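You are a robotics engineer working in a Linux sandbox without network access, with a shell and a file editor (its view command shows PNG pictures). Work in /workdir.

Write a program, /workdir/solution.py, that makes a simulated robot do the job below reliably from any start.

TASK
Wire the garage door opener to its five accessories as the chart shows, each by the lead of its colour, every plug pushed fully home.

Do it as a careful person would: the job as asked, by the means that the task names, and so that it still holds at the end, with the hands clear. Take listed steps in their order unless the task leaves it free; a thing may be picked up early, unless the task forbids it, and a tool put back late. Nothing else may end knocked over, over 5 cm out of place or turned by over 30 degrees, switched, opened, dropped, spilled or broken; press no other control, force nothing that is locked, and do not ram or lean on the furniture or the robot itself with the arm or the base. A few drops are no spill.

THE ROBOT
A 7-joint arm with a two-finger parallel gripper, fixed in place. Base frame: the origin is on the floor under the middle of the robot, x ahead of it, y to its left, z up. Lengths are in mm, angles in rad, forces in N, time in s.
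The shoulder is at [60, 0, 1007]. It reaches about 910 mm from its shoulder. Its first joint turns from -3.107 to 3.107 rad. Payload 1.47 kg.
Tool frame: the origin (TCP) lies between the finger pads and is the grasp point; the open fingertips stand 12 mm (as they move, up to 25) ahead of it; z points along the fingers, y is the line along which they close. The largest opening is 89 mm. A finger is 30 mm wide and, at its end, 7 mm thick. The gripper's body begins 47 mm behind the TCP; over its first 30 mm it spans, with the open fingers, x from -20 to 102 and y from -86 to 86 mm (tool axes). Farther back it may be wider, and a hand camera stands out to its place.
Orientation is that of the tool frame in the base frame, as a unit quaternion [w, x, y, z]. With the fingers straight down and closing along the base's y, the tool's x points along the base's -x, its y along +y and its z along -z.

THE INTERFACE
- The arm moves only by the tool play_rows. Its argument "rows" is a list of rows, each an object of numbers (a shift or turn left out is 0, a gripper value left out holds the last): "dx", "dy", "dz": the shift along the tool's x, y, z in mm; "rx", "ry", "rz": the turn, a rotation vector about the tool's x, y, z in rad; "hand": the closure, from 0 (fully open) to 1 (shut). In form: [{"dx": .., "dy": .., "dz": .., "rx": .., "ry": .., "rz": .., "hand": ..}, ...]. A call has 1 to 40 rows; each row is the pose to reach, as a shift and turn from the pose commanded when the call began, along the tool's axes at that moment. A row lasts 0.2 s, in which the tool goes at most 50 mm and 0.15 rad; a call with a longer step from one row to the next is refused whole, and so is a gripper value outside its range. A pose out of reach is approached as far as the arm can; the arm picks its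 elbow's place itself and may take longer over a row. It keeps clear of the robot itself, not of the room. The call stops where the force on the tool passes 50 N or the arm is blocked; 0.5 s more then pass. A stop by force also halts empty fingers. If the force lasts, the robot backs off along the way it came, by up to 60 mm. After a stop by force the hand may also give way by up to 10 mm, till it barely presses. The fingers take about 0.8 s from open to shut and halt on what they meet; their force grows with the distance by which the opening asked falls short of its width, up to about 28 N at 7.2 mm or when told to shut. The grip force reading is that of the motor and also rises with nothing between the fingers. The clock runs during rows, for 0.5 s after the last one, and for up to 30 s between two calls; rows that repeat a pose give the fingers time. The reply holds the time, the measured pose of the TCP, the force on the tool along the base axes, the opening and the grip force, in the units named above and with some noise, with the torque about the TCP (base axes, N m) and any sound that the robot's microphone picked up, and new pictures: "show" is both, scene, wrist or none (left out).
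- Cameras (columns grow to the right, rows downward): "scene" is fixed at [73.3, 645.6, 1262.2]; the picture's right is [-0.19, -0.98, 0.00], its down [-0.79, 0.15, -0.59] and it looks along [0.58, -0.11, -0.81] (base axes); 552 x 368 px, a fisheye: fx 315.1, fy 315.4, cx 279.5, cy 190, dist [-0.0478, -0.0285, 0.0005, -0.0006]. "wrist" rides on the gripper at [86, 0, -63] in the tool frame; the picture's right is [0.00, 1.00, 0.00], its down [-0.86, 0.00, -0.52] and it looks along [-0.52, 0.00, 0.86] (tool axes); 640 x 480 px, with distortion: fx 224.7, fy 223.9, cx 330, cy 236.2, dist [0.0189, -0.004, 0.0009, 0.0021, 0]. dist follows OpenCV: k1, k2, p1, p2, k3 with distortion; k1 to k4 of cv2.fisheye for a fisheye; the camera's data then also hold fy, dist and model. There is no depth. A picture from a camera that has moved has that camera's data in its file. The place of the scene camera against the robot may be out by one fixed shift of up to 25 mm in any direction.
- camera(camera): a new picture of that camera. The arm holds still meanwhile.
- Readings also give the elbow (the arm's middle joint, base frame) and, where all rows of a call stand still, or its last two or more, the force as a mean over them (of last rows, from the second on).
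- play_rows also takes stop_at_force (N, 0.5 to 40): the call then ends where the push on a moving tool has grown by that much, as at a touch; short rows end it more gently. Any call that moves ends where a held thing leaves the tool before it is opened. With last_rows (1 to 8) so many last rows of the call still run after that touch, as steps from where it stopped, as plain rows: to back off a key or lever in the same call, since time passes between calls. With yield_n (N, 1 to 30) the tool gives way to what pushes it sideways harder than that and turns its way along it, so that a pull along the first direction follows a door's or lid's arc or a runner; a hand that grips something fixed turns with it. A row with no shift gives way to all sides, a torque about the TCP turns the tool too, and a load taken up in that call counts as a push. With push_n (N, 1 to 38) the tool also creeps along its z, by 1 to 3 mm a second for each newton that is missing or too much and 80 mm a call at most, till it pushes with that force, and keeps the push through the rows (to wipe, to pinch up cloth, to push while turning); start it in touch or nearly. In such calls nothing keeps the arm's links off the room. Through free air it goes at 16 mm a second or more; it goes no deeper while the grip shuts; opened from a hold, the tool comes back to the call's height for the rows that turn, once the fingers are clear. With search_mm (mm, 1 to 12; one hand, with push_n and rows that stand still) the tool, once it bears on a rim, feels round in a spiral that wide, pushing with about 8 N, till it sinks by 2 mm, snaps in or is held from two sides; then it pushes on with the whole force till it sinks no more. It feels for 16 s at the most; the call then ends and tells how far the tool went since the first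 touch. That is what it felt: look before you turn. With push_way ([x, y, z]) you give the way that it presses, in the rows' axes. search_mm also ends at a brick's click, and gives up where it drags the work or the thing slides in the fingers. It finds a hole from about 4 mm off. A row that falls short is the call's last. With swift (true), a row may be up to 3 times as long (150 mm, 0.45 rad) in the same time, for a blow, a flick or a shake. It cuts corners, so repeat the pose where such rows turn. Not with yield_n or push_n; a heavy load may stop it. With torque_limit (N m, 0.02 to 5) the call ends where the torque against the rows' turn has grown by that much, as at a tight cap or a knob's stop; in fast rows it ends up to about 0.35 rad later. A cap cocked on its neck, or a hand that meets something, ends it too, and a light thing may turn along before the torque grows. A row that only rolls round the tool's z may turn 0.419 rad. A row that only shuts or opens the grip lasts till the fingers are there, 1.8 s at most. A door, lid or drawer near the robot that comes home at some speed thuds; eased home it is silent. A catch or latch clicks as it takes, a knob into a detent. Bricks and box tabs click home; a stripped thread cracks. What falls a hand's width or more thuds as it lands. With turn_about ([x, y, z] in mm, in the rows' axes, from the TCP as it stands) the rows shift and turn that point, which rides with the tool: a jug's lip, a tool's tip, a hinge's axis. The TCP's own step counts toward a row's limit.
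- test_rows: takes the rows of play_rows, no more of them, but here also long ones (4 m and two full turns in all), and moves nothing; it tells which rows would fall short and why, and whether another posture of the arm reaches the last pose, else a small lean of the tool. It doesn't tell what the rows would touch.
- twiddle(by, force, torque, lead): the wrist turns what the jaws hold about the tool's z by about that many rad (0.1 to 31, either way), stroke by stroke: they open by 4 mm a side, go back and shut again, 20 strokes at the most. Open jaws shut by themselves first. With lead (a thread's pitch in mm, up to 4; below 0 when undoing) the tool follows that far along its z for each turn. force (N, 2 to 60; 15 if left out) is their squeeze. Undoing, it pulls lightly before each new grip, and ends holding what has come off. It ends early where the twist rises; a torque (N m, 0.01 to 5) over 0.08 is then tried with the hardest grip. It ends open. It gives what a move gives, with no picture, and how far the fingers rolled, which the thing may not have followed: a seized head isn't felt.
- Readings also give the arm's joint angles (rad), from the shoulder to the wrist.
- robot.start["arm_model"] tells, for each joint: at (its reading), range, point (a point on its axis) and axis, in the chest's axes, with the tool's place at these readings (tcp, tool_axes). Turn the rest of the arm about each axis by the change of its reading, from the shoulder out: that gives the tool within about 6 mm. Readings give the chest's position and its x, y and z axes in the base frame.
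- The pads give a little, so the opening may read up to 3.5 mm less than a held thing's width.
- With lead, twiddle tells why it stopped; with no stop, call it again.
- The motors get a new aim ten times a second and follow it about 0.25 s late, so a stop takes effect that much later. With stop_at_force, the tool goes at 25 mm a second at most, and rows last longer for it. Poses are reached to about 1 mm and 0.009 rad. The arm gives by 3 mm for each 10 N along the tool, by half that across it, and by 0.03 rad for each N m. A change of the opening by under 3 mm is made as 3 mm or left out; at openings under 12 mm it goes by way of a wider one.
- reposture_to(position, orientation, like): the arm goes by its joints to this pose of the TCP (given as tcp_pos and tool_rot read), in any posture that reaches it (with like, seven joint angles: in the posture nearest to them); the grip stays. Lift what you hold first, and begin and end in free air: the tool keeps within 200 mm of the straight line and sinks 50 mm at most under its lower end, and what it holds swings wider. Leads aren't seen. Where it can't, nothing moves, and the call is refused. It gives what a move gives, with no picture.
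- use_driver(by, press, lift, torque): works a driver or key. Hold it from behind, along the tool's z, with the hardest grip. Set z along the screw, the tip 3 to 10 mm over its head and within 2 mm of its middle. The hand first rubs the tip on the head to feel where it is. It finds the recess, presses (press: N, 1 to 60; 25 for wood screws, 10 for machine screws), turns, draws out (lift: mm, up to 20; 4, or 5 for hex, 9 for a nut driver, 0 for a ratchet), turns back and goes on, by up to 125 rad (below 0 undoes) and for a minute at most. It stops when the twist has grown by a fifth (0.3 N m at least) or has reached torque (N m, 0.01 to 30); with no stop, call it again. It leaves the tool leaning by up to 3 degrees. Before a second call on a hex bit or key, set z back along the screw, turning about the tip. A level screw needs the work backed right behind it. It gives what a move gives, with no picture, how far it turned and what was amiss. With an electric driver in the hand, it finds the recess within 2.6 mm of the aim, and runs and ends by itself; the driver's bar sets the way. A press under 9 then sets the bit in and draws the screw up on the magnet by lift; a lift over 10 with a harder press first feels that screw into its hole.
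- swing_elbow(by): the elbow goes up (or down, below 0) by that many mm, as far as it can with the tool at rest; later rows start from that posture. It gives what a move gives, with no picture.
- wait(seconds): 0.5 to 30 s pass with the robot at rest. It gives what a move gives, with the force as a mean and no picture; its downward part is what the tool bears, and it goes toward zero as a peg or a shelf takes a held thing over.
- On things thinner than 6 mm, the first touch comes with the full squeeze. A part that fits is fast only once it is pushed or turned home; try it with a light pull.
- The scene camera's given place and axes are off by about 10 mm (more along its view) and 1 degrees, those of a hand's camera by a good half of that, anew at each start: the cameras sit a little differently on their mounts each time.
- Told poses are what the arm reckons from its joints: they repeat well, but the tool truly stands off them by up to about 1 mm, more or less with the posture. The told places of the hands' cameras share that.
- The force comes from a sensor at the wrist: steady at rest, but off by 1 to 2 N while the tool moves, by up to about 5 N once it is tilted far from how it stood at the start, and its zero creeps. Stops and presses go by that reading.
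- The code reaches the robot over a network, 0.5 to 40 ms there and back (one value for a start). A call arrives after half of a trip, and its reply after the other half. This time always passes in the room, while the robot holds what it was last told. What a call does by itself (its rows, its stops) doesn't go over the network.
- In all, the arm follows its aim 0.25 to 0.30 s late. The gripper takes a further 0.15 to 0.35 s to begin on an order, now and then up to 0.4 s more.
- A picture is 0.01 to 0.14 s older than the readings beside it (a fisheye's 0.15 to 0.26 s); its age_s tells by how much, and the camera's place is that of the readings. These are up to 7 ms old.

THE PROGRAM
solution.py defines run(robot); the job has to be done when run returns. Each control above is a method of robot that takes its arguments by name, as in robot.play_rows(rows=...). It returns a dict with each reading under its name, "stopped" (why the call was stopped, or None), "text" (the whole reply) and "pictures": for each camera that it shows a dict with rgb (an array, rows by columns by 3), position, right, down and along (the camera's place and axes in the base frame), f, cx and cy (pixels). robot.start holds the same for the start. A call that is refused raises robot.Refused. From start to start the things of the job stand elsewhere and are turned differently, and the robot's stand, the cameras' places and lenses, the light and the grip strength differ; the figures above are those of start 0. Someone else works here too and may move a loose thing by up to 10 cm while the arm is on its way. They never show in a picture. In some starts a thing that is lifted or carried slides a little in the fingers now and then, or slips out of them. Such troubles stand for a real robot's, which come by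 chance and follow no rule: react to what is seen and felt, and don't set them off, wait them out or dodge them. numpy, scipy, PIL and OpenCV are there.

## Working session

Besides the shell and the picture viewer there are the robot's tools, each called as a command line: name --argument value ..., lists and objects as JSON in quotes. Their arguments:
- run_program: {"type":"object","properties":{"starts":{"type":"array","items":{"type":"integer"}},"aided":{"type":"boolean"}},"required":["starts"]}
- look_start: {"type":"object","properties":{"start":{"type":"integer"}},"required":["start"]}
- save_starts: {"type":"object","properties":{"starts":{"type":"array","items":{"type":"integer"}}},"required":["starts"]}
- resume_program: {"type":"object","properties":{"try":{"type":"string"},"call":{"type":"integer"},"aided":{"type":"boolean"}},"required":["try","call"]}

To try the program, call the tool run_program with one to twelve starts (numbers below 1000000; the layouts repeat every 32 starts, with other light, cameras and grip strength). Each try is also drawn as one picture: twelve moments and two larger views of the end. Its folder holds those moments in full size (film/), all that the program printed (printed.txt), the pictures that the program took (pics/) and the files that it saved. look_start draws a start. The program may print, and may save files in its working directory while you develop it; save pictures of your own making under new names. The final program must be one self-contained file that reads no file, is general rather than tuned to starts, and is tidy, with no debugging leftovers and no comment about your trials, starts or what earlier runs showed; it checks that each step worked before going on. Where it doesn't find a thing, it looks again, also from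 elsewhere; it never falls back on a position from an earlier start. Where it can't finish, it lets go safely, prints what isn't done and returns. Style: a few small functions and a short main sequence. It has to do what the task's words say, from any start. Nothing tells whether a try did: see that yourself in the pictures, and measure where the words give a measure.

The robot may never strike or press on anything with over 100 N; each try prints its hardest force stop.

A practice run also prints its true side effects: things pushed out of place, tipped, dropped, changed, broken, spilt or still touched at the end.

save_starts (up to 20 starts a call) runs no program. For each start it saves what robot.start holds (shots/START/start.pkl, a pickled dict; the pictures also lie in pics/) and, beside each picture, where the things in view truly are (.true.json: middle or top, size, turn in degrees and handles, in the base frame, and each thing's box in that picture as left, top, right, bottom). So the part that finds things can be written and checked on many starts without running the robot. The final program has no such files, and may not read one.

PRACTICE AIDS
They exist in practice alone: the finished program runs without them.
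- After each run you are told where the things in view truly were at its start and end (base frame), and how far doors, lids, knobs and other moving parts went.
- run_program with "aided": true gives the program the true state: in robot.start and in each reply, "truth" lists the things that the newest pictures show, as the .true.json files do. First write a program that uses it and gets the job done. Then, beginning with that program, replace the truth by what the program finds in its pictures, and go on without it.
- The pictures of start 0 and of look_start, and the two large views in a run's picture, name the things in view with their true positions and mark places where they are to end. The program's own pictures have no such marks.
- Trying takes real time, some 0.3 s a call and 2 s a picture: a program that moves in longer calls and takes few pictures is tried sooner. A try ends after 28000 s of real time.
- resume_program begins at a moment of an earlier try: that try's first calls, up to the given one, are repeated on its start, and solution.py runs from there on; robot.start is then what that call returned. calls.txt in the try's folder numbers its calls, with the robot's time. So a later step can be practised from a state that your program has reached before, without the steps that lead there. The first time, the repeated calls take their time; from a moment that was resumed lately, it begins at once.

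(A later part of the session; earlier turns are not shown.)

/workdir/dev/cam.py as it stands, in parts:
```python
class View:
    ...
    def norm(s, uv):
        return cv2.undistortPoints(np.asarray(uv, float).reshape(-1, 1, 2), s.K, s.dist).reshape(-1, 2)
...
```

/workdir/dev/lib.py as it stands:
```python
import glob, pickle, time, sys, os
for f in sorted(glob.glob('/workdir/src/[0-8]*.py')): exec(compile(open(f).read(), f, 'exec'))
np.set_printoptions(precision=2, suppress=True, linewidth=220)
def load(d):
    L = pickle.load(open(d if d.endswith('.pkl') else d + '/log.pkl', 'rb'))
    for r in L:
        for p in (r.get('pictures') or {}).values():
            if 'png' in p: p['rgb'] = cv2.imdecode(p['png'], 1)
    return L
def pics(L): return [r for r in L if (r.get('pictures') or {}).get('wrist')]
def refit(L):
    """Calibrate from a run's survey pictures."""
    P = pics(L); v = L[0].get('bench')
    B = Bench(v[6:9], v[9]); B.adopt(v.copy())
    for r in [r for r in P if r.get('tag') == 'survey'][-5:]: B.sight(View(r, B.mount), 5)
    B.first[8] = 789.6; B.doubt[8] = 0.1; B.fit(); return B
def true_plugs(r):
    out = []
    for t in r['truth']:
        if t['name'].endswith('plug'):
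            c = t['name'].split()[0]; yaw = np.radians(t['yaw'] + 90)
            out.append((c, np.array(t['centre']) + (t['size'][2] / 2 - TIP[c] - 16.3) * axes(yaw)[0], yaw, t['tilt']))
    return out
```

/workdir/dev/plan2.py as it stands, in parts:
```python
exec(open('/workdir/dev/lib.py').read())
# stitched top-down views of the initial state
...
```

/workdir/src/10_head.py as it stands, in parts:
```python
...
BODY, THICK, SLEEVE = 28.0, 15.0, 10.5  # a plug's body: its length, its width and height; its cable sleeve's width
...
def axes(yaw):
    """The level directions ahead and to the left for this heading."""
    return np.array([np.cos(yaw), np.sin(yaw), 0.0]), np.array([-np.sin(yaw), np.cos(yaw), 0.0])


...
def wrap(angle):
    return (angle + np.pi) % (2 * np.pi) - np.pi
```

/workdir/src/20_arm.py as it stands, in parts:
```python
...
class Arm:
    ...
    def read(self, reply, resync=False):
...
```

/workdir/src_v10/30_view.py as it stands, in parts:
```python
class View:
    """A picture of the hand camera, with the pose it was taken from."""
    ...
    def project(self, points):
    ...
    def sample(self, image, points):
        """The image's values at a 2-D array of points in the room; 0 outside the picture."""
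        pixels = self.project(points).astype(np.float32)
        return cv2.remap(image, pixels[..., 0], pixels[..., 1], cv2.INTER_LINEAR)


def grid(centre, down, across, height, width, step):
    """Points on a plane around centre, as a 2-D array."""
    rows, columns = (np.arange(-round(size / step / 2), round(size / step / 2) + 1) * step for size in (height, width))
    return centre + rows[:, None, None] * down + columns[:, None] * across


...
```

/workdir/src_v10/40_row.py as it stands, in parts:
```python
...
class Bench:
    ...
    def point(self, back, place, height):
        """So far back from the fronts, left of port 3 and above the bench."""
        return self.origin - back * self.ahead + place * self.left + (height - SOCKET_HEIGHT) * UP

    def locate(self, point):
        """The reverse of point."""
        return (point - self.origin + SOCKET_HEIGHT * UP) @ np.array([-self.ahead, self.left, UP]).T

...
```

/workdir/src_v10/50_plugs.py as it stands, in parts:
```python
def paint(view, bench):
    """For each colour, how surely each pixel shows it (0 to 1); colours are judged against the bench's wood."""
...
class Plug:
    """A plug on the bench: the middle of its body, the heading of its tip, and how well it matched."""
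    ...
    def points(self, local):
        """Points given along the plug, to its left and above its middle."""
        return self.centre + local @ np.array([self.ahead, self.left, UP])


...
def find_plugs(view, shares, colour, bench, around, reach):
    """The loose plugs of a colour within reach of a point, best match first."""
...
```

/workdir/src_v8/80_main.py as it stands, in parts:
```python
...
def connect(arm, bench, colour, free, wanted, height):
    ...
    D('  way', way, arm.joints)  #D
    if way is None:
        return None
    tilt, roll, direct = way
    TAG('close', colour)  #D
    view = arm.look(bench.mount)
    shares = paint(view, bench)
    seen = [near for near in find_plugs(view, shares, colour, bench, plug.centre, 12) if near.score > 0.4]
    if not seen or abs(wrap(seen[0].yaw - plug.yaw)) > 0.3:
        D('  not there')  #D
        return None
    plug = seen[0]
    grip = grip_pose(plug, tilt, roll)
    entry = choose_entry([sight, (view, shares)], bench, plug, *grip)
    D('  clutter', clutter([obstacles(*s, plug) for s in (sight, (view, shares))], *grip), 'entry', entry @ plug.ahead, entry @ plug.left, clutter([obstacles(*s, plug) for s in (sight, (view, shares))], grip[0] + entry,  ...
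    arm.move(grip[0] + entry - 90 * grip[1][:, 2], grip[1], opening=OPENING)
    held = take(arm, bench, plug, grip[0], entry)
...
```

View /workdir/view/a.png

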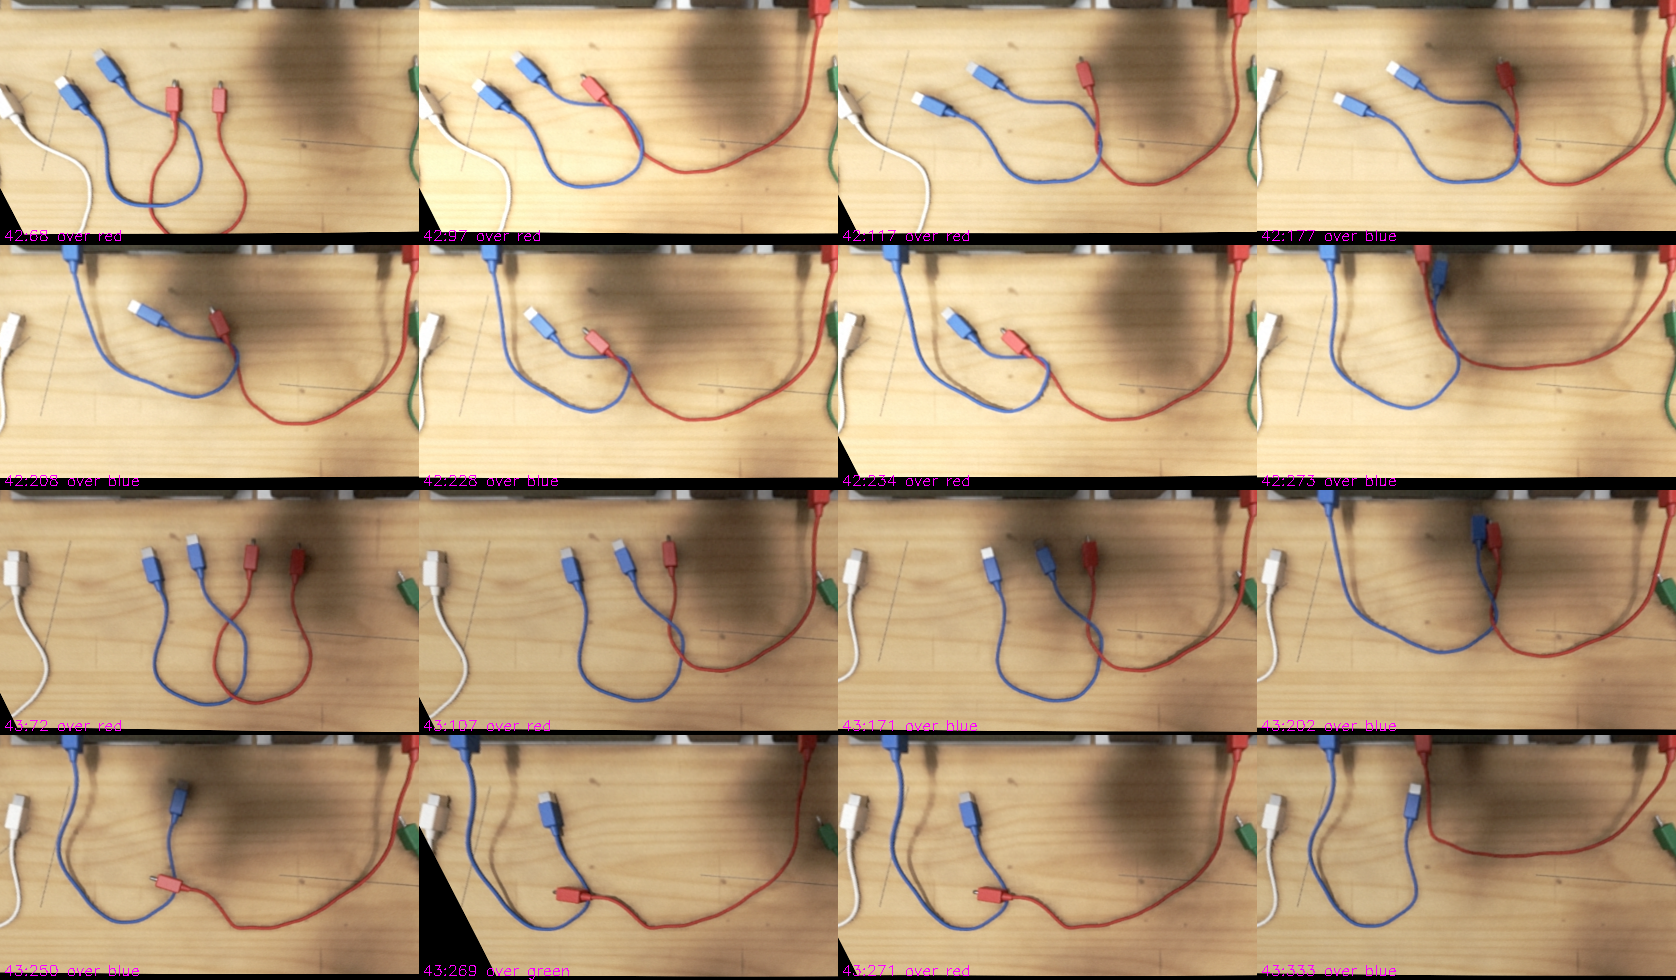

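```bash
cd /workdir; cp -r src src_v11; cat > dev/h1.py <<'E'
exec(open('/workdir/dev/lib.py').read())
def trace2(view, shares, plug, n=45):
    course = [Plug(plug.colour, plug.points(np.array([-BODY, 0, -4.5])), plug.yaw)]
    while len(course) < n:
        bends, last = np.linspace(-0.5, 0.5, 11), course[-1]
        rays = np.array([last.centre - np.outer((3, 6, 9, 12, 15), axes(last.yaw + bend)[0]) for bend in bends])
        fit = view.sample(shares[plug.colour], rays).mean(1) - 0.1 * abs(bends)
        if fit.max() < 0.15:
            break
        course.append(Plug(plug.colour, rays[fit.argmax(), 1], last.yaw + bends[fit.argmax()]))
    return course
ROW=['yellow','white','blue','red','green']
ims=[]
for d in sorted(glob.glob('/workdir/runs/012_start*')):
    L=load(d); B=refit(L); V=[View(r,B.mount) for r in pics(L) if r.get('tag','').startswith('over')]
    S=[paint(v,B) for v in V]
    for a,b in zip(ROW,ROW[1:]):
        best=None
        for v,s in zip(V,S):
            pl=B.locate(v.position)[1]
            ends=[sorted([p for p in find_plugs(v,s,c,B,B.point(130,pl,0),260) if p.score>0.5][:2],key=lambda p:-B.locate(p.centre)[1]) for c in (a,b)]
            if min(map(len,ends))<2: continue
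            A,C=ends[0][1],ends[1][0]; off=abs((B.locate(A.centre)[1]+B.locate(C.centre)[1])/2-pl)
            if best is None or off<best[0]: best=(off,v,s,A,C)
        if best is None: print(d[-2:],a,b,'not seen'); continue
        off,v,s,A,C=best
        T=[np.array([q.centre for q in trace2(v,s,p)]) for p in (A,C)]
        dist=np.linalg.norm(T[0][:,None]-T[1],axis=-1).min()
        if dist<12:
            out=[]
            for t,own,oth in ((T[0],a,b),(T[1],b,a)):
                line=np.concatenate([np.linspace(p,q,6,endpoint=False) for p,q in zip(t,t[1:])])[None]
                dd=(v.sample(s[oth],line)-v.sample(s[own],line))[0]
                out.append(f'{own} n{len(t)} max {dd.max():.2f} at {dd.argmax()} count {(dd>0.3).sum()}')
            print(d[-2:],a,b,f'off {off:.0f} dist {dist:.1f}',out)
            c=(A.centre+C.centre)/2; cb=B.locate(c)
            P=grid(B.point(cb[0]+90,cb[1],3),-B.ahead,-B.left,240,180,0.6)
            im=np.ascontiguousarray((255*(v.sample(v.rgb,P)/255.)**0.8).astype(np.uint8)[...,::-1])
            for t in T:
                for q in t:
                    l=B.locate(q); cv2.circle(im,(int((cb[1]+90-l[1])/0.6),int((l[0]-cb[0]+30)/0.6)),0,(0,0,0),-1)
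            cv2.putText(im,d[-2:],(3,im.shape[0]-5),0,0.5,(255,0,255),1); ims.append(im)
cols=6
while len(ims)%cols: ims.append(ims[0]*0)
cv2.imwrite('/workdir/view/a.png',np.vstack([np.hstack(ims[i:i+cols]) for i in range(0,len(ims),cols)]))
E
time python3 dev/h1.py
```

```text
64 white blue off 71 dist 2.6 ['white n45 max 1.00 at 59 count 4', 'blue n45 max 1.00 at 155 count 5']
64 red green off 40 dist 0.6 ['red n45 max 0.94 at 68 count 3', 'green n30 max 1.00 at 121 count 7']
65 white blue off 86 dist 1.1 ['white n45 max 1.00 at 51 count 4', 'blue n45 max 1.00 at 157 count 12']
65 red green off 12 dist 2.9 ['red n45 max 0.97 at 50 count 3', 'green n45 max 1.00 at 153 count 4']
66 blue red off 28 dist 8.6 ['blue n8 max -0.02 at 0 count 0', 'red n45 max -0.53 at 4 count 0']
67 blue red off 11 dist 2.0 ['blue n45 max -0.03 at 42 count 0', 'red n45 max 1.00 at 170 count 9']
68 blue red off 31 dist 6.9 ['blue n45 max -0.35 at 261 count 0', 'red n45 max -0.85 at 19 count 0']
69 red green off 83 dist 6.6 ['red n45 max 0.00 at 216 count 0', 'green n45 max -0.29 at 69 count 0']
70 white blue off 20 dist 1.7 ['white n45 max 1.00 at 132 count 6', 'blue n45 max 1.00 at 38 count 11']Traceback (most recent call last):
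  File "/workdir/dev/h1.py", line 32, in <module>
    line=np.concatenate([np.linspace(p,q,6,endpoint=False) for p,q in zip(t,t[1:])])[None]
         ~~~~~~~~~~~~~~^^^^^^^^^^^^^^^^^^^^^^^^^^^^^^^^^^^^^^^^^^^^^^^^^^^^^^^^^^^^^
ValueError: need at least one array to concatenate

real	0m32.069s
user	0m32.010s
sys	0m0.204s
```

View /workdir/view/a.png

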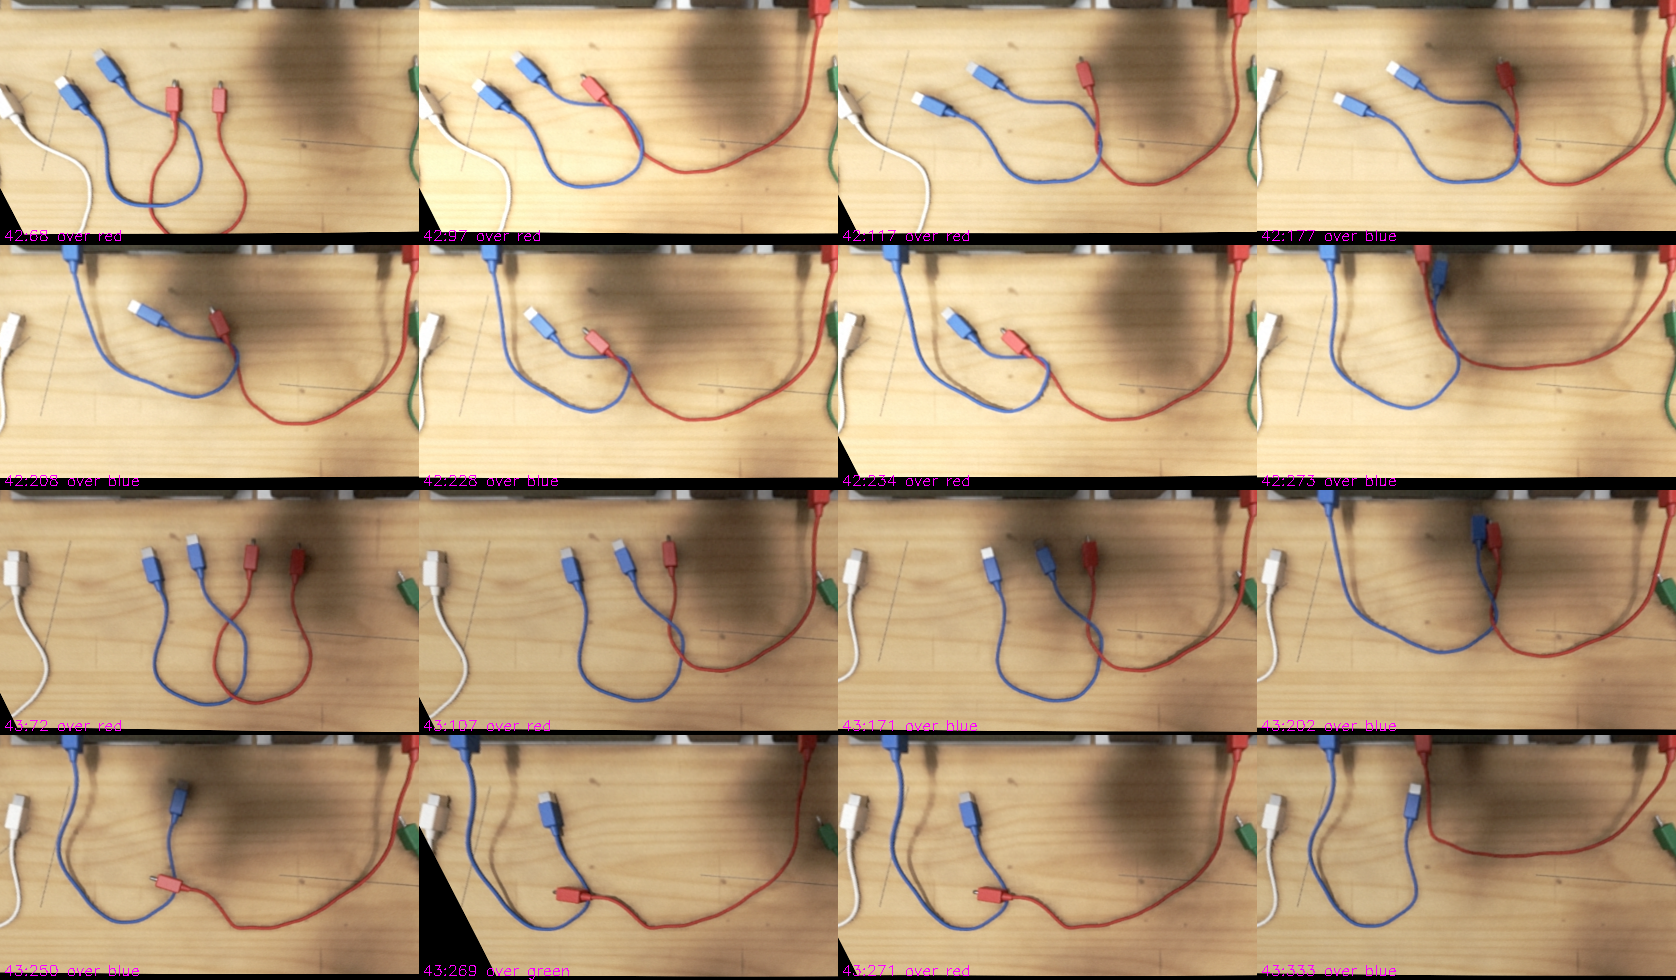

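```bash
cd /workdir; python3 - <<'E'
s=open('dev/h1.py').read()
a=s.index('def trace2'); b=s.index("ROW=")
s=s[:a]+'''def trace2(view, shares, plug, n=45):
    evidence = 0.6 * shares[plug.colour] + 0.4 * (1 - shares["wood"])
    course = [Plug(plug.colour, plug.points(np.array([-BODY + 6, 0, -3.5])), plug.yaw)]
    bends = np.array(list(itertools.product(np.linspace(-0.4, 0.4, 9), np.linspace(-0.5, 0.5, 5))))
    headings = np.cumsum(np.c_[bends[:, 0], np.outer(bends[:, 1], [0.2] * 11)], 1)
    while len(course) < n:
        last = course[-1]
        rays = last.centre - 2 * np.cumsum(np.stack([np.cos(last.yaw + headings), np.sin(last.yaw + headings), 0 * headings], -1), 1)
        fit = view.sample(evidence, rays).mean(1) - 0.1 * abs(bends).sum(1)
        best = fit.argmax()
        if fit[best] < 0.25:
            break
        course.append(Plug(plug.colour, rays[best, 2], last.yaw + headings[best, 2]))
    return course
'''+s[b:]
s=s.replace("for p,q in zip(t,t[1:])])","for p,q in zip(t,np.r_[t[1:],t[-1:]])])").replace("if dist<12:","if dist<12 or min(map(len,T))<30:")
open('dev/h1.py','w').write(s)
E
time python3 dev/h1.py
```

```text
64 white blue off 71 dist 0.5 ['white n45 max 1.00 at 64 count 4', 'blue n45 max 1.00 at 162 count 4']
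64 red green off 40 dist 2.6 ['red n45 max 0.99 at 75 count 3', 'green n45 max 1.00 at 128 count 6']
65 white blue off 86 dist 0.9 ['white n45 max 0.99 at 56 count 4', 'blue n45 max 1.00 at 165 count 7']
65 red green off 12 dist 1.0 ['red n45 max 0.98 at 57 count 3', 'green n45 max 1.00 at 161 count 4']
66 blue red off 28 dist 2.6 ['blue n45 max 1.00 at 167 count 13', 'red n45 max -0.52 at 12 count 0']
67 blue red off 11 dist 2.5 ['blue n45 max -0.02 at 49 count 0', 'red n45 max 1.00 at 178 count 9']
67 red green off 15 dist 149.6 ['red n45 max 0.00 at 186 count 0', 'green n1 max -0.40 at 0 count 0']
68 blue red off 31 dist 6.0 ['blue n45 max -0.80 at 83 count 0', 'red n45 max -0.89 at 34 count 0']
69 blue red off 19 dist 3.0 ['blue n45 max 1.00 at 63 count 7', 'red n45 max 1.00 at 137 count 5']
69 red green off 83 dist 6.5 ['red n45 max 0.00 at 223 count 0', 'green n45 max -0.37 at 76 count 0']
70 white blue off 20 dist 1.6 ['white n45 max 1.00 at 139 count 5', 'blue n45 max 1.00 at 44 count 11']
72 blue red off 60 dist 3.5 ['blue n45 max 0.99 at 14 count 14', 'red n45 max -0.17 at 4 count 0']
73 yellow white off 38 dist 25.7 ['yellow n12 max -0.84 at 37 count 0', 'white n45 max -0.97 at 226 count 0']
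74 blue red off 72 dist 1.4 ['blue n45 max 1.00 at 73 count 9', 'red n45 max 1.00 at 107 count 3']
75 blue red off 14 dist 2.6 ['blue n45 max 1.00 at 159 count 7', 'red n45 max 0.95 at 56 count 4']
real	0m49.928s
user	0m49.910s
sys	0m0.168s
```

View /workdir/view/a.png

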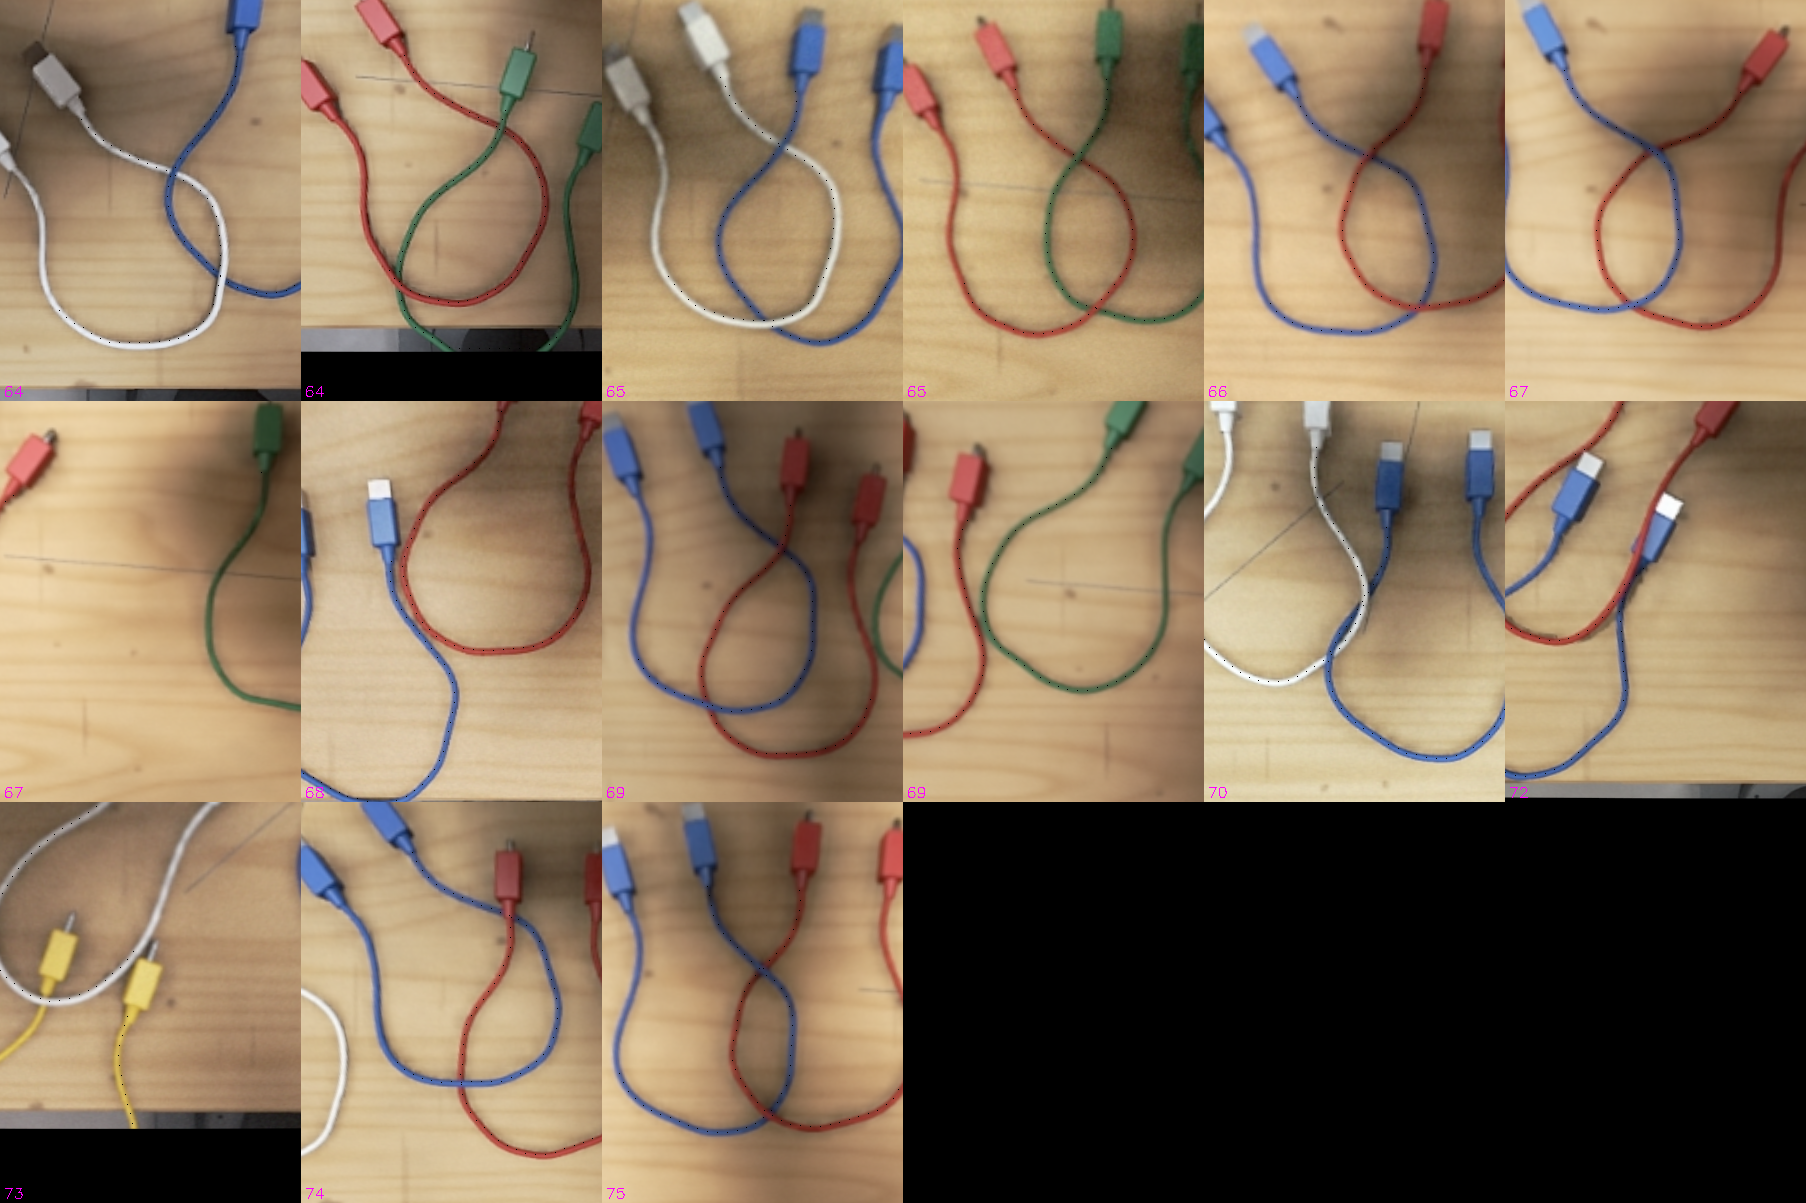

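```bash
cd /workdir; python3 dev/sum.py 'runs/009*' 'runs/010*' 'runs/011*' -nofinal > /tmp/all.txt; grep -E '#####| e-?[0-9]+,-?[1-9][0-9]*:' /tmp/all.txt | cut -c1-200 | grep -B1 -v '#####' | grep -v '^--' | head -60; cat > /tmp/g.py <<'E'
exec(open('/workdir/dev/lib.py').read())
L=load('/workdir/runs/012_start67'); B=refit(L)
for r in pics(L):
    if r.get('tag','').startswith('over -'):
        v=View(r,B.mount); s=paint(v,B); pl=B.locate(v.position)[1]
        print([(B.locate(p.centre)[:2].round(), round(np.degrees(wrap(p.yaw-B.yaw))), round(float(p.score),2)) for p in find_plugs(v,s,'green',B,B.point(130,pl,0),260)])
        print([(B.locate(p[1])[:2].round(), round(np.degrees(wrap(p[2]-B.yaw)))) for p in true_plugs(r) if p[0]=='green'])
E
python3 /tmp/g.py
```

```text
##### runs/009_start33
white port 3 #638 29,44,6,0.64 | way (0.26, 0.0, True) | weak close view [0.56] 0.55 | cl344 e-10,-25:4 s0.64 | w 0.00
green port 5 #786  34,-304,1,0.94 | way (0.26, 0.0, True) | cl124 e-0,-25:0 s0.99 | w 0.00
green port 5 #800  34,-304,-1,0.92 | way (0.26, 0.0, True) | cl96 e-0,-25:0 s0.98 | w 0.00
green port 5 #814  34,-303,-1,0.73 | way (0.26, 0.0, True) | cl92 e-0,-25:0 s0.99 | w 0.00
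green port 5 #828  35,-303,-1,0.92 | way (0.26, 0.0, True) | cl100 e-0,-25:4 s0.98 | w 0.00
green port 5 #842  34,-304,-1,0.91 | way (0.26, 0.0, True) | cl96 e0,-25:4 s0.99 | w 0.00
green port 5 #856  35,-303,-1,0.92 | way (0.26, 0.0, True) | cl104 e0,-25:0 s0.98 | w 0.00
green port 5 #870  35,-304,-4,0.75 | way (0.26, 0.0, True) | cl80 e-0,-25:0 s0.99 | w 0.00
green port 5 #884  34,-303,-1,0.89 | way (0.26, 0.0, True) | cl88 e-0,-25:0 s0.99 | w 0.00
green port 5 #898  35,-304,-5,0.73 | way (0.26, 0.0, True) | cl80 e-0,-25:0 s0.98 | w 0.00
##### runs/009_start37
red port 4 #473 104,-34,22,1.0, 70,-249,-46,0.99 | way (0.26, 0.0, True) | cl96 e-0,-25:0 s1.00 | dragged None
red port 4 #488  95,-53,22,1.0, 70,-248,-44,0.99 | way (0.26, 0.0, True) | cl140 e0,-25:0 s1.00 | dragged None
red port 4 #503  86,-73,18,1.0, 70,-247,-42,1.0 | way (0.26, 0.0, True) | cl236 e0,-25:0 s1.00 | dragged None
red port 4 #518  78,-95,8,1.0, 71,-246,-40,0.99 | way (0.26, 0.0, True) | cl224 e0,-25:8 s1.00 | dragged None
red port 4 #533  75,-120,1,1.0, 71,-246,-38,0.99 | way (0.26, 0.0, True) | cl168 e-0,-25:0 s1.00 | dragged None
red port 4 #548  76,-136,-13,1.0, 71,-246,-36,0.99 | way (0.26, 0.0, True) | cl200 e-0,-25:0 s1.00 | dragged None
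red port 4 #563  80,-151,-21,1.0, 71,-246,-36,0.99 | way (0.26, 0.0, True) | cl200 e0,-25:0 s1.00 | w 15.60 | dragged None
red port 4 #578  87,-171,-34,1.0, 72,-246,-35,0.99 | way (0.26, 0.0, True) | cl172 e0,-25:0 s1.00 | dragged None
red port 4 #593  94,-180,-37,1.0, 72,-246,-35,0.99 | way (0.26, 0.0, True) | cl200 e-10,-25:4 s1.00 | dragged None
red port 4 #608  112,-191,-50,1.0, 73,-245,-34,0.99 | way (0.26, 0.0, True) | cl140 e-10,-25:4 s1.00 | dragged None
blue entry keypad #623  100,-205,-51,1.0 | way (0.26, 0.0, True) | cl664 e-0,25:12 s1.00 | w 0.00
blue entry keypad #637  98,-204,-55,1.0 | way (0.26, 0.0, True) | cl728 e0,25:8 s1.00 | w 0.00
blue entry keypad #651  97,-202,-55,0.99 | way (0.26, 0.0, True) | cl712 e-0,25:8 s1.00 | w 0.00
blue entry keypad #665  95,-201,-54,1.0 | way (0.26, 0.0, True) | cl676 e-0,25:0 s1.00 | w 0.00
blue entry keypad #679  94,-200,-53,1.0 | way (0.26, 0.0, True) | cl608 e0,25:0 s1.00 | w 0.00
blue entry keypad #693  94,-198,-53,0.99 | way (0.26, 0.0, True) | cl604 e0,25:0 s1.00 | w 0.00
blue entry keypad #707  92,-198,-52,1.0 | way (0.26, 0.0, True) | cl568 e0,25:0 s1.00 | w 0.00
blue entry keypad #721  92,-197,-52,0.99 | way (0.26, 0.0, True) | cl544 e-0,25:0 s1.00 | w 0.00
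blue entry keypad #735  90,-196,-50,1.0 | way (0.26, 0.0, True) | cl484 e-10,25:0 s1.00 | w 0.00
blue entry keypad #749  89,-195,-51,1.0 | way (0.26, 0.0, True) | cl488 e-0,25:0 s1.00 | w 0.00
##### runs/009_start42
red backup battery #119  82,-43,57,1.0 | park at [ 70. -143.] | way (0.26, 0.0, True) | cl124 e-20,40:0 s1.00 | dragged None
red backup battery #134 123,-40,64,1.0 | park at [ 110. -143.] | way (0.26, 0.0, True) | cl212 e-0,-25:0 s1.00 | dragged None
red port 4 #271 101,-41,56,1.0 | way (0.26, 0.0, True) | cl228 e-0,-25:0 s1.00 | dragged None
red port 4 #286  82,-54,52,1.0 | way (0.26, 0.0, True) | cl144 e-30,25:16 s1.00 | w 15.60 | dragged None
red port 4 #301 114,-63,49,1.0 | way (0.26, 0.0, True) | cl192 e0,-25:0 s1.00 | dragged None
red port 4 #316  96,-78,48,0.98 | way (0.26, 0.0, True) | cl124 e0,-25:0 s1.00 | dragged None
red port 4 #350  80,-89,42,1.0 | way (0.26, 0.0, True) | cl152 e0,-25:0 s1.00 | w 15.60 | dragged None
red port 4 #365  63,-106,34,1.0 | way (0.26, 0.0, True) | cl116 e-10,-25:8 s1.00 | w 15.60 | dragged None
red port 4 #380  57,-133,23,0.99 | way (0.26, 0.0, True) | cl96 e0,-25:0 s1.00 | dragged None
red port 4 #414  49,-141,18,0.99 | way (0.26, 0.0, True) | cl196 e0,-25:0 s1.00 | dragged None
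##### runs/009_start44
green port 5 #817  83,-101,47,1.0 | way (0.26, 0.0, True) | cl164 e-10,-25:0 s0.97 | dragged None
green port 5 #938  85,-93,49,1.0 | way (0.26, 0.0, True) | cl368 e-10,-25:0 s0.97 | dragged None
green port 5 #1061  88,-101,46,1.0 | way (0.26, 0.0, True) | cl260 e0,-25:0 s0.95 | w 0.00
##### runs/009_start46
yellow beam sender #327 130,108,-71,0.99 | park at [140. 230.] | way (0.26, 0.0, True) | cl204 e-0,25:0 s1.00 | dragged None
##### runs/009_start47
red backup battery #99  69,-34,42,0.99 | park at [ 70. -162.] | way (0.26, 0.0, True) | cl52 e-20,-25:4 s1.00 | dragged None
red port 4 #372 125,-98,44,0.75 | way (0.26, 0.0, True) | cl72 e0,-25:0 s0.95 | w 15.60 | dragged None
red port 4 #387  107,-117,42,0.61 | way (0.26, 0.0, True) | cl172 e0,-25:0 s1.00 | w 15.90 | note 396 {'stopped in row 3': 'the held thing left the tool; the commanded pose is now the measured one'} |
red port 4 #402  98,-123,39,0.72 | way (0.26, 0.0, True) | cl196 e0,-25:0 s1.00 | w 15.60 | dragged None
red port 4 #417  79,-144,34,0.97 | way (0.26, 0.0, True) | cl188 e-0,-25:0 s1.00 | dragged None
red port 4 #451  46,-158,22,0.98 | way (0.26, 0.0, True) | cl56 e-10,-25:0 s1.00 | dragged None
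[(array([  81., -380.]), -3, 0.97), (array([  79., -330.]), -4, 0.74), (array([  67., -151.]), -34, -0.0), (array([  98., -193.]), -40, -0.01)]
[(array([  78., -330.]), -3), (array([  80., -382.]), -3)]
[(array([  78., -328.]), -3, 0.98), (array([ 72., 100.]), 21, -0.0), (array([  96., -191.]), -37, -0.0), (array([  67., -149.]), -35, -0.01)]
[(array([  78., -330.]), -3), (array([  80., -382.]), -3)]Traceback (most recent call last):
  File "/workdir/dev/sum.py", line 13, in <module>
    if w[1]!='0.26' or float(w[2]): o.append(l.split('[')[0].strip())
                       ~~~~~^^^^^^
ValueError: could not convert string to float: '[0.33'
```

```bash
cd /workdir; python3 dev/sum.py 'runs/011*' -nofinal > /tmp/all.txt;  grep -E '#####| e-?[0-9]+,-?[1-9][0-9]*:|tug' /tmp/all.txt | cut -c1-170 | grep -B1 -v '#####' | grep -v '^--' | head -70; cat > /tmp/g.py <<'E'
exec(open('/workdir/dev/lib.py').read())
L=load('/workdir/runs/012_start67'); B=refit(L)
r=[r for r in pics(L) if r.get('tag','').startswith('over -')][0]
v=View(r,B.mount); s=paint(v,B)
c=v.project(B.point(130,-340,0)).astype(int); sl=np.s_[c[1]-70:c[1]+70,c[0]-70:c[0]+70]
ims=[v.rgb[sl][...,::-1].astype(np.uint8)]+[np.repeat((s[k][sl]*255).astype(np.uint8)[...,None],3,2) for k in ('green','wood','white')]
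cv2.imwrite('/workdir/view/a.png',cv2.resize(np.hstack(ims),None,fx=3,fy=3,interpolation=cv2.INTER_NEAREST))
p=v.project(B.point(115,-329,3)).astype(int); print(v.rgb[p[1],p[0]-4:p[0]+5])
E
python3 /tmp/g.py
```

```text
##### runs/011_start33
white port 3 #422 47,27,-15,0.76 | weak close view [0.5] 0.50 | cl104 e0,-25:0 s0.76 | w 0.00
white port 3 #443 26,14,158,0.59 | no tug 0
white port 3 #449 28,15,158,0.59 | no tug 0
white port 3 #455 28,15,157,0.59 | no tug 0
white port 3 #461 26,14,159,0.59 | no tug 0
white wall control #598 26,14,161,0.59 | no tug 0
white wall control #610 24,13,-19,0.63 | tug [154. 61.] cost 86.69 touch -0.08 w 2.70 | tugged False | snag [206.62 90.33 150.35] [ 1.7 4. -2. ] stopped in row 7: the for
white wall control #787 28,18,-17,0.56 | park at [110. 95.] | weak close view [] 0.27 | cl280 e-10,-25:4 s0.56 | w 0.00
white wall control #810 30,29,168,0.61 | no tug 0
white wall control #824 28,18,-18,0.55 | park at [110. 95.] | weak close view [] 0.32 | cl292 e-10,-25:4 s0.55 | w 0.00
white wall control #847 31,28,163,0.75 | no tug 0
white port 3 #898 39,25,-9,0.67 | weak close view [] 0.50 | cl64 e0,-25:0 s0.67 | w 0.00
white port 3 #909 37,25,-13,0.78 | weak close view [] 0.57 | cl204 e0,-25:0 s0.78 | w 0.00
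white port 3 #920 36,25,-16,0.71 | tug [140. 61.] cost 43.54 touch -0.30 w 2.30 | tugged False
##### runs/011_start37
yellow beam sender #556 32,70,-88,0.67 | tug [ 62. 118.] cost 8.61 touch 0.02 w 3.60 | tugged False
##### runs/011_start42
blue entry keypad #273  25,-60,-8,0.81 | FLIP | cl312 e0,-25:0 s0.76 | w 0.00
blue entry keypad #288  23,-56,-7,0.87 | FLIP | cl332 e0,-25:0 s0.79 | w 0.00
blue entry keypad #303  23,-55,-7,0.74 | no tug 0
blue entry keypad #305  23,-55,-6,0.74 | FLIP | cl320 e-0,-25:0 s0.73 | w 0.00
blue entry keypad #320  23,-54,-3,0.73 | FLIP | cl356 e0,-25:0 s0.73 | w 0.00
blue entry keypad #335  23,-54,-6,0.76 | no tug 0
blue entry keypad #339  23,-55,-6,0.75 | FLIP | cl340 e-10,-25:0 s0.69 | w 0.00
blue entry keypad #354  25,-52,-2,0.74 | no tug 0
blue entry keypad #356  24,-52,-3,0.75 | FLIP | cl360 e0,-25:0 s0.65 | w 0.00
blue entry keypad #371  23,-54,-3,0.72 | FLIP | cl328 e0,-25:0 s0.73 | w 0.00
blue entry keypad #386  23,-54,-3,0.74 | no tug 0
blue port 2 #590  24,-54,-3,0.78 | park at [120. -3.] | cl352 e-50,-40:12 s0.73 | w 2.80
blue port 2 #603  24,-55,-4,0.78 | park at [150. -3.] | cl336 e-30,-25:12 s0.78 | w 3.20
blue port 2 #616  24,-55,-4,0.91 | tug [145. -73.] cost 111.39 touch -0.21 w 2.80 | tugged False | note 631 {'heard': 'thud'}
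##### runs/011_start43
blue port 2 #202  36,-104,1,0.95 | park at [90. -3.] | FLIP | cl500 e0,25:0 s0.99 | w 0.00
blue port 2 #217  33,-102,2,0.97 | park at [90. -3.] | FLIP | cl468 e0,25:0 s0.99 | w 0.00
blue port 2 #232  29,-101,3,0.99 | tug [ 114. -121.] cost 570.96 touch 0.40 w 5.30 | tugged False
##### runs/011_start45
yellow beam sender #466  75,190,-17,0.84 | park at [ 90. 249.] | way 0.26 0.60 | cl216 e-0,-25:0 s0.98 | laid!
##### runs/011_start47
red backup battery #109  70,-34,42,0.99 | park at [ 90. -182.] | cl52 e0,-25:0 s1.00 | laid
white wall control #184  21,-84,136,0.69 | no tug 0
white port 3 #418 116,13,101,0.55 | way 0.26 -0.60 | weak close view [0.3] 0.26 | cl168 e10,-40:12 s0.55 | w 4.80
white port 3 #463  25,-23,34,0.59 | tug [118. 17.] cost 226.44 touch -1.22 w 3.20 | tugged True | snag [116.34 39.4 88.52] [ 2.8 0.4 -2. ] stopped in row 4: the force on 
white port 3 #532  20,-27,61,0.46 | tug [116. 25.] cost 156.71 touch 0.15 w 3.20 | tugged True | REFUSED reposture_to it found no way there; nothing moved
white port 3 #599  23,-24,-127,0.51 | tug [83. 73.] cost 1080.16 touch 0.24 w 0.00
white port 3 #665 113,27,119,0.5 | tug [96. -9.] cost 545.38 touch 6.98 w 1.20 | tugged True
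white port 3 #962 74,44,-71,0.58 | tug [141. 122.] cost 418.91 touch 7.44 w 2.80 | tugged False
##### runs/011_start48
blue port 2 #229  61,-71,25,0.96 | park at [90. -3.] | way 0.26 -0.30 | cl296 e0,25:0 s1.00 | laid!
red port 4 #253 44,-8,60,0.98 | way 0.40 -0.30 | cl388 e-10,55:0 s1.00 | w 0.00
red port 4 #268  40,-12,57,0.99 | way 0.40 -0.30 | cl404 e-0,55:8 s1.00 | w 0.00
red port 4 #283  37,-14,55,0.99 | tug [ 139. -121.] cost 91.27 touch 0.01 w 2.80 | tugged True
blue entry keypad #371  27,-35,27,0.96 | way 0.26 -0.30 | cl424 e0,25:0 s1.00 | w 0.00
blue entry keypad #386  26,-34,29,0.98 | way 0.26 -0.60 | cl356 e0,25:0 s1.00 | w 0.00
blue entry keypad #401  26,-29,35,0.98 | tug [146. -80.] cost 81.89 touch 0.15 w 2.80 | tugged False | snag [198.71 -9.28 166.35] [ 0.5 1.9 -0.5] stopped in row 8: the fo
blue entry keypad #422  44,-19,31,0.98 | FLIP | cl360 e0,25:0 s1.00 | T0.9,-0.4,-0.6,0,90 | rise 2.10 | p8.0:6,-0,-0 | max14 OK | g1.5
yellow beam sender #451  79,276,22,0.79, 62,265,25,0.75 | park at [150. 252.] | cl360 e-0,-25:0 s0.86 | w 0.00
yellow beam sender #462  91,305,34,0.75, 76,294,34,0.75 | park at [ 90. 255.] | way 0.40 0.30 | weak close view [] 0.71 | cl384 e0,-25:0 s0.75 | w 0.00
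yellow beam sender #477  92,309,35,0.76, 77,298,37,0.77 | tug [149. 196.] cost 56.92 touch -0.09 w 3.20 | tugged False
[[71. 49. 31.]
 [66. 46. 30.]
 [56. 44. 28.]
 [34. 30. 16.]
 [24. 27. 13.]
 [32. 32. 17.]
 [49. 42. 26.]
 [61. 45. 29.]
 [66. 47. 30.]]
```

View /workdir/view/a.png

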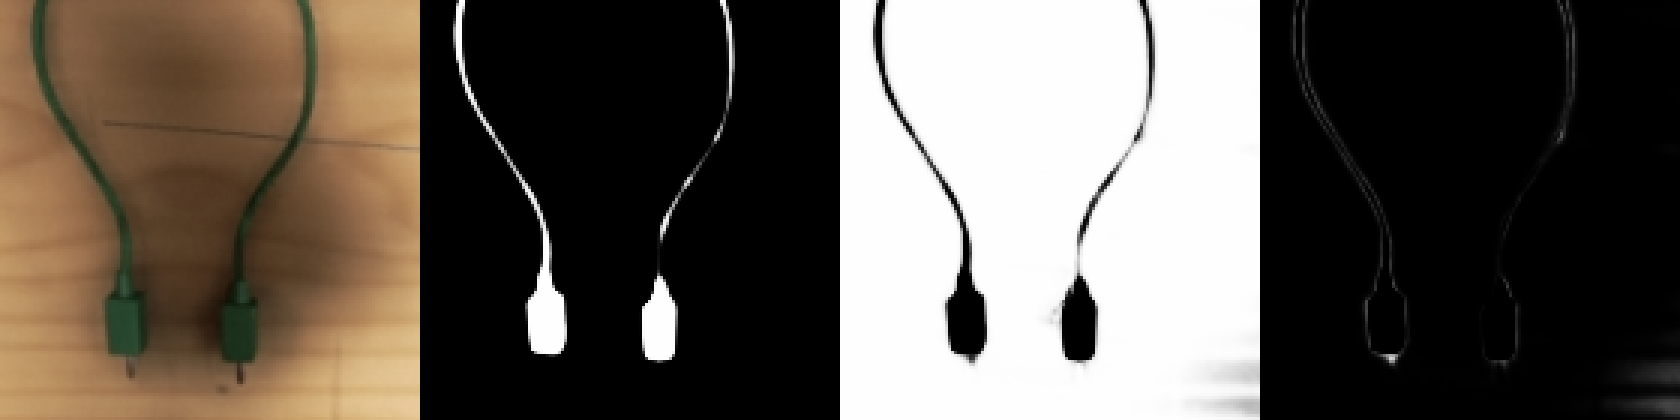

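```bash
cd /workdir; cat dev/t6.py dev/hand_data.py; grep -h -E "rise|hole|levelled" runs/011_start37/dbg.txt | cut -c1-170 | head -24
```

```text
exec(open('/workdir/dev/lib.py').read())
H=pickle.load(open('hand.pkl','rb')); R=[]
for h in H:
    B=Bench(h['values'][6:9],h['values'][9]); B.adopt(h['values']); v=View(h['r'],B.mount); c=h['colour']
    tilt=np.arcsin(v.tool[:,2]@B.ahead); p=Plug(c,B.point(0,0,7.5),B.yaw)
    centre=v.tcp-(Grip(B,p,tilt).position-p.centre)
    t=h['t']; th=np.radians(90-t['tilt']); ax=B.ahead*np.cos(th)-UP*np.sin(th)
    tc=np.array(t['centre'])+(t['size'][2]/2-TIP[c]-14-2.6)*ax
    R.append((rear_rise(v,B,centre),(tc-centre)@B.ahead,(tc-centre)@UP,90-t['tilt']))
R=np.array(R); k=abs(R[:,3])<4; print('level',k.sum(),np.percentile(R[k,0],[0,1,5,50,95,99,100]))
print(R[k&(abs(R[:,0])>2.2)])
q=R[:,3]>4; print([(int(a),round(float(np.degrees(0.042*b)))) for a,b in sorted(zip(R[q,3],R[q,0]))])
exec(open('/workdir/dev/lib.py').read())
out=[]
for d in sorted(sum([glob.glob(a) for a in sys.argv[2:]],[])):
    L=load(d)
    if 'bench' not in L[0]: continue
    B=refit(L); P=pics(L)
    for i,r in enumerate(P):
        if r.get('tag','').startswith('standoff') and r.get('truth'):
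            c=r['tag'].split()[1]; pos,R=pose_of(r)
            T=[t for t in r['truth'] if t['name']==c+' plug']
            if not T: continue
            t=min(T,key=lambda t:np.linalg.norm(np.array(t['centre'])-pos))
            if np.linalg.norm(np.array(t['centre'])-pos)>45: continue
            g=[q for q in P[:i] if q.get('tag','').startswith('grip')][-1]
            keep=lambda r:{k:r[k] for k in ('pictures','tcp_pos','tool_rot','call','tag')}
            for q in (r,g): q['pictures']['wrist'].pop('png',None)
            out.append(dict(run=d[5:],r=keep(r),g=keep(g),values=B.values.copy(),colour=c,t=t))
pickle.dump(out,open(sys.argv[1],'wb')); print(len(out)); print(out[0]['t'])
  hole [ 0.    0.23 -0.18] w 15.10 F [ 0.55 -0.09 -0.09] ('true', array([ 0.9, -0.6, -0.6]), -1, 90)
  rise 0.10
  hole [-0.   -0.02 -0.24] w 15.10 F [ 0.36  0.2  -0.03] ('true', array([ 0.2,  0.1, -0.2]), -1, 90)
  rise 2.60
  levelled 6.70 False
  hole [ 0.    0.22 -0.16] w 14.80 F [0.51 0.03 0.26] ('true', array([-2. , -0.1, -1.3]), 0, 90)
  rise -1.15
  hole [ 0.    0.07 -0.11] w 15.10 F [ 0.49 -0.21 -0.25] ('true', array([ 0.3,  0.2, -0.7]), 0, 90)
  rise 0.60
  hole None w 14.80 F [ 0.42 -0.14 -0.71] ('true', array([ 0.4, -0.6,  0.1]), 0, 86)
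  rise 3.60
  levelled 9.28 False
  hole [-0.    0.19  0.24] w 14.80 F [-0.04 -0.22 -0.57] ('true', array([ 0.1, -0.1, -1. ]), 0, 90)
  rise 2.10
  hole [-0.    0.34  0.04] w 14.80 F [ 0.19 -0.09 -0.65] ('true', array([-0.9, -0. , -0.8]), 0, 90)
  rise -0.65
  hole [-0.    0.08 -0.06] w 15.10 F [ 0.32 -0.2  -0.57] ('true', array([ 7.5, -0.6, -1.1]), -1, 90)
  rise 7.60
  levelled 19.60 False
  hole [-0.    0.21 -0.03] w 14.80 F [ 0.36 -0.58 -0.72] ('true', array([ 0.5, -0.3, -0.9]), 0, 94)
  rise -0.15
  hole None w 15.10 F [ 0.65 -0.32 -0.69] ('true', array([-4.9, -2.9,  9.4]), 89, 111)
  rise 1.85
  hole [ 0.    0.2  -0.04] w 15.10 F [ 0.33 -0.22 -0.89] ('true', array([-0. , -0.4, -1.4]), 0, 90)
```

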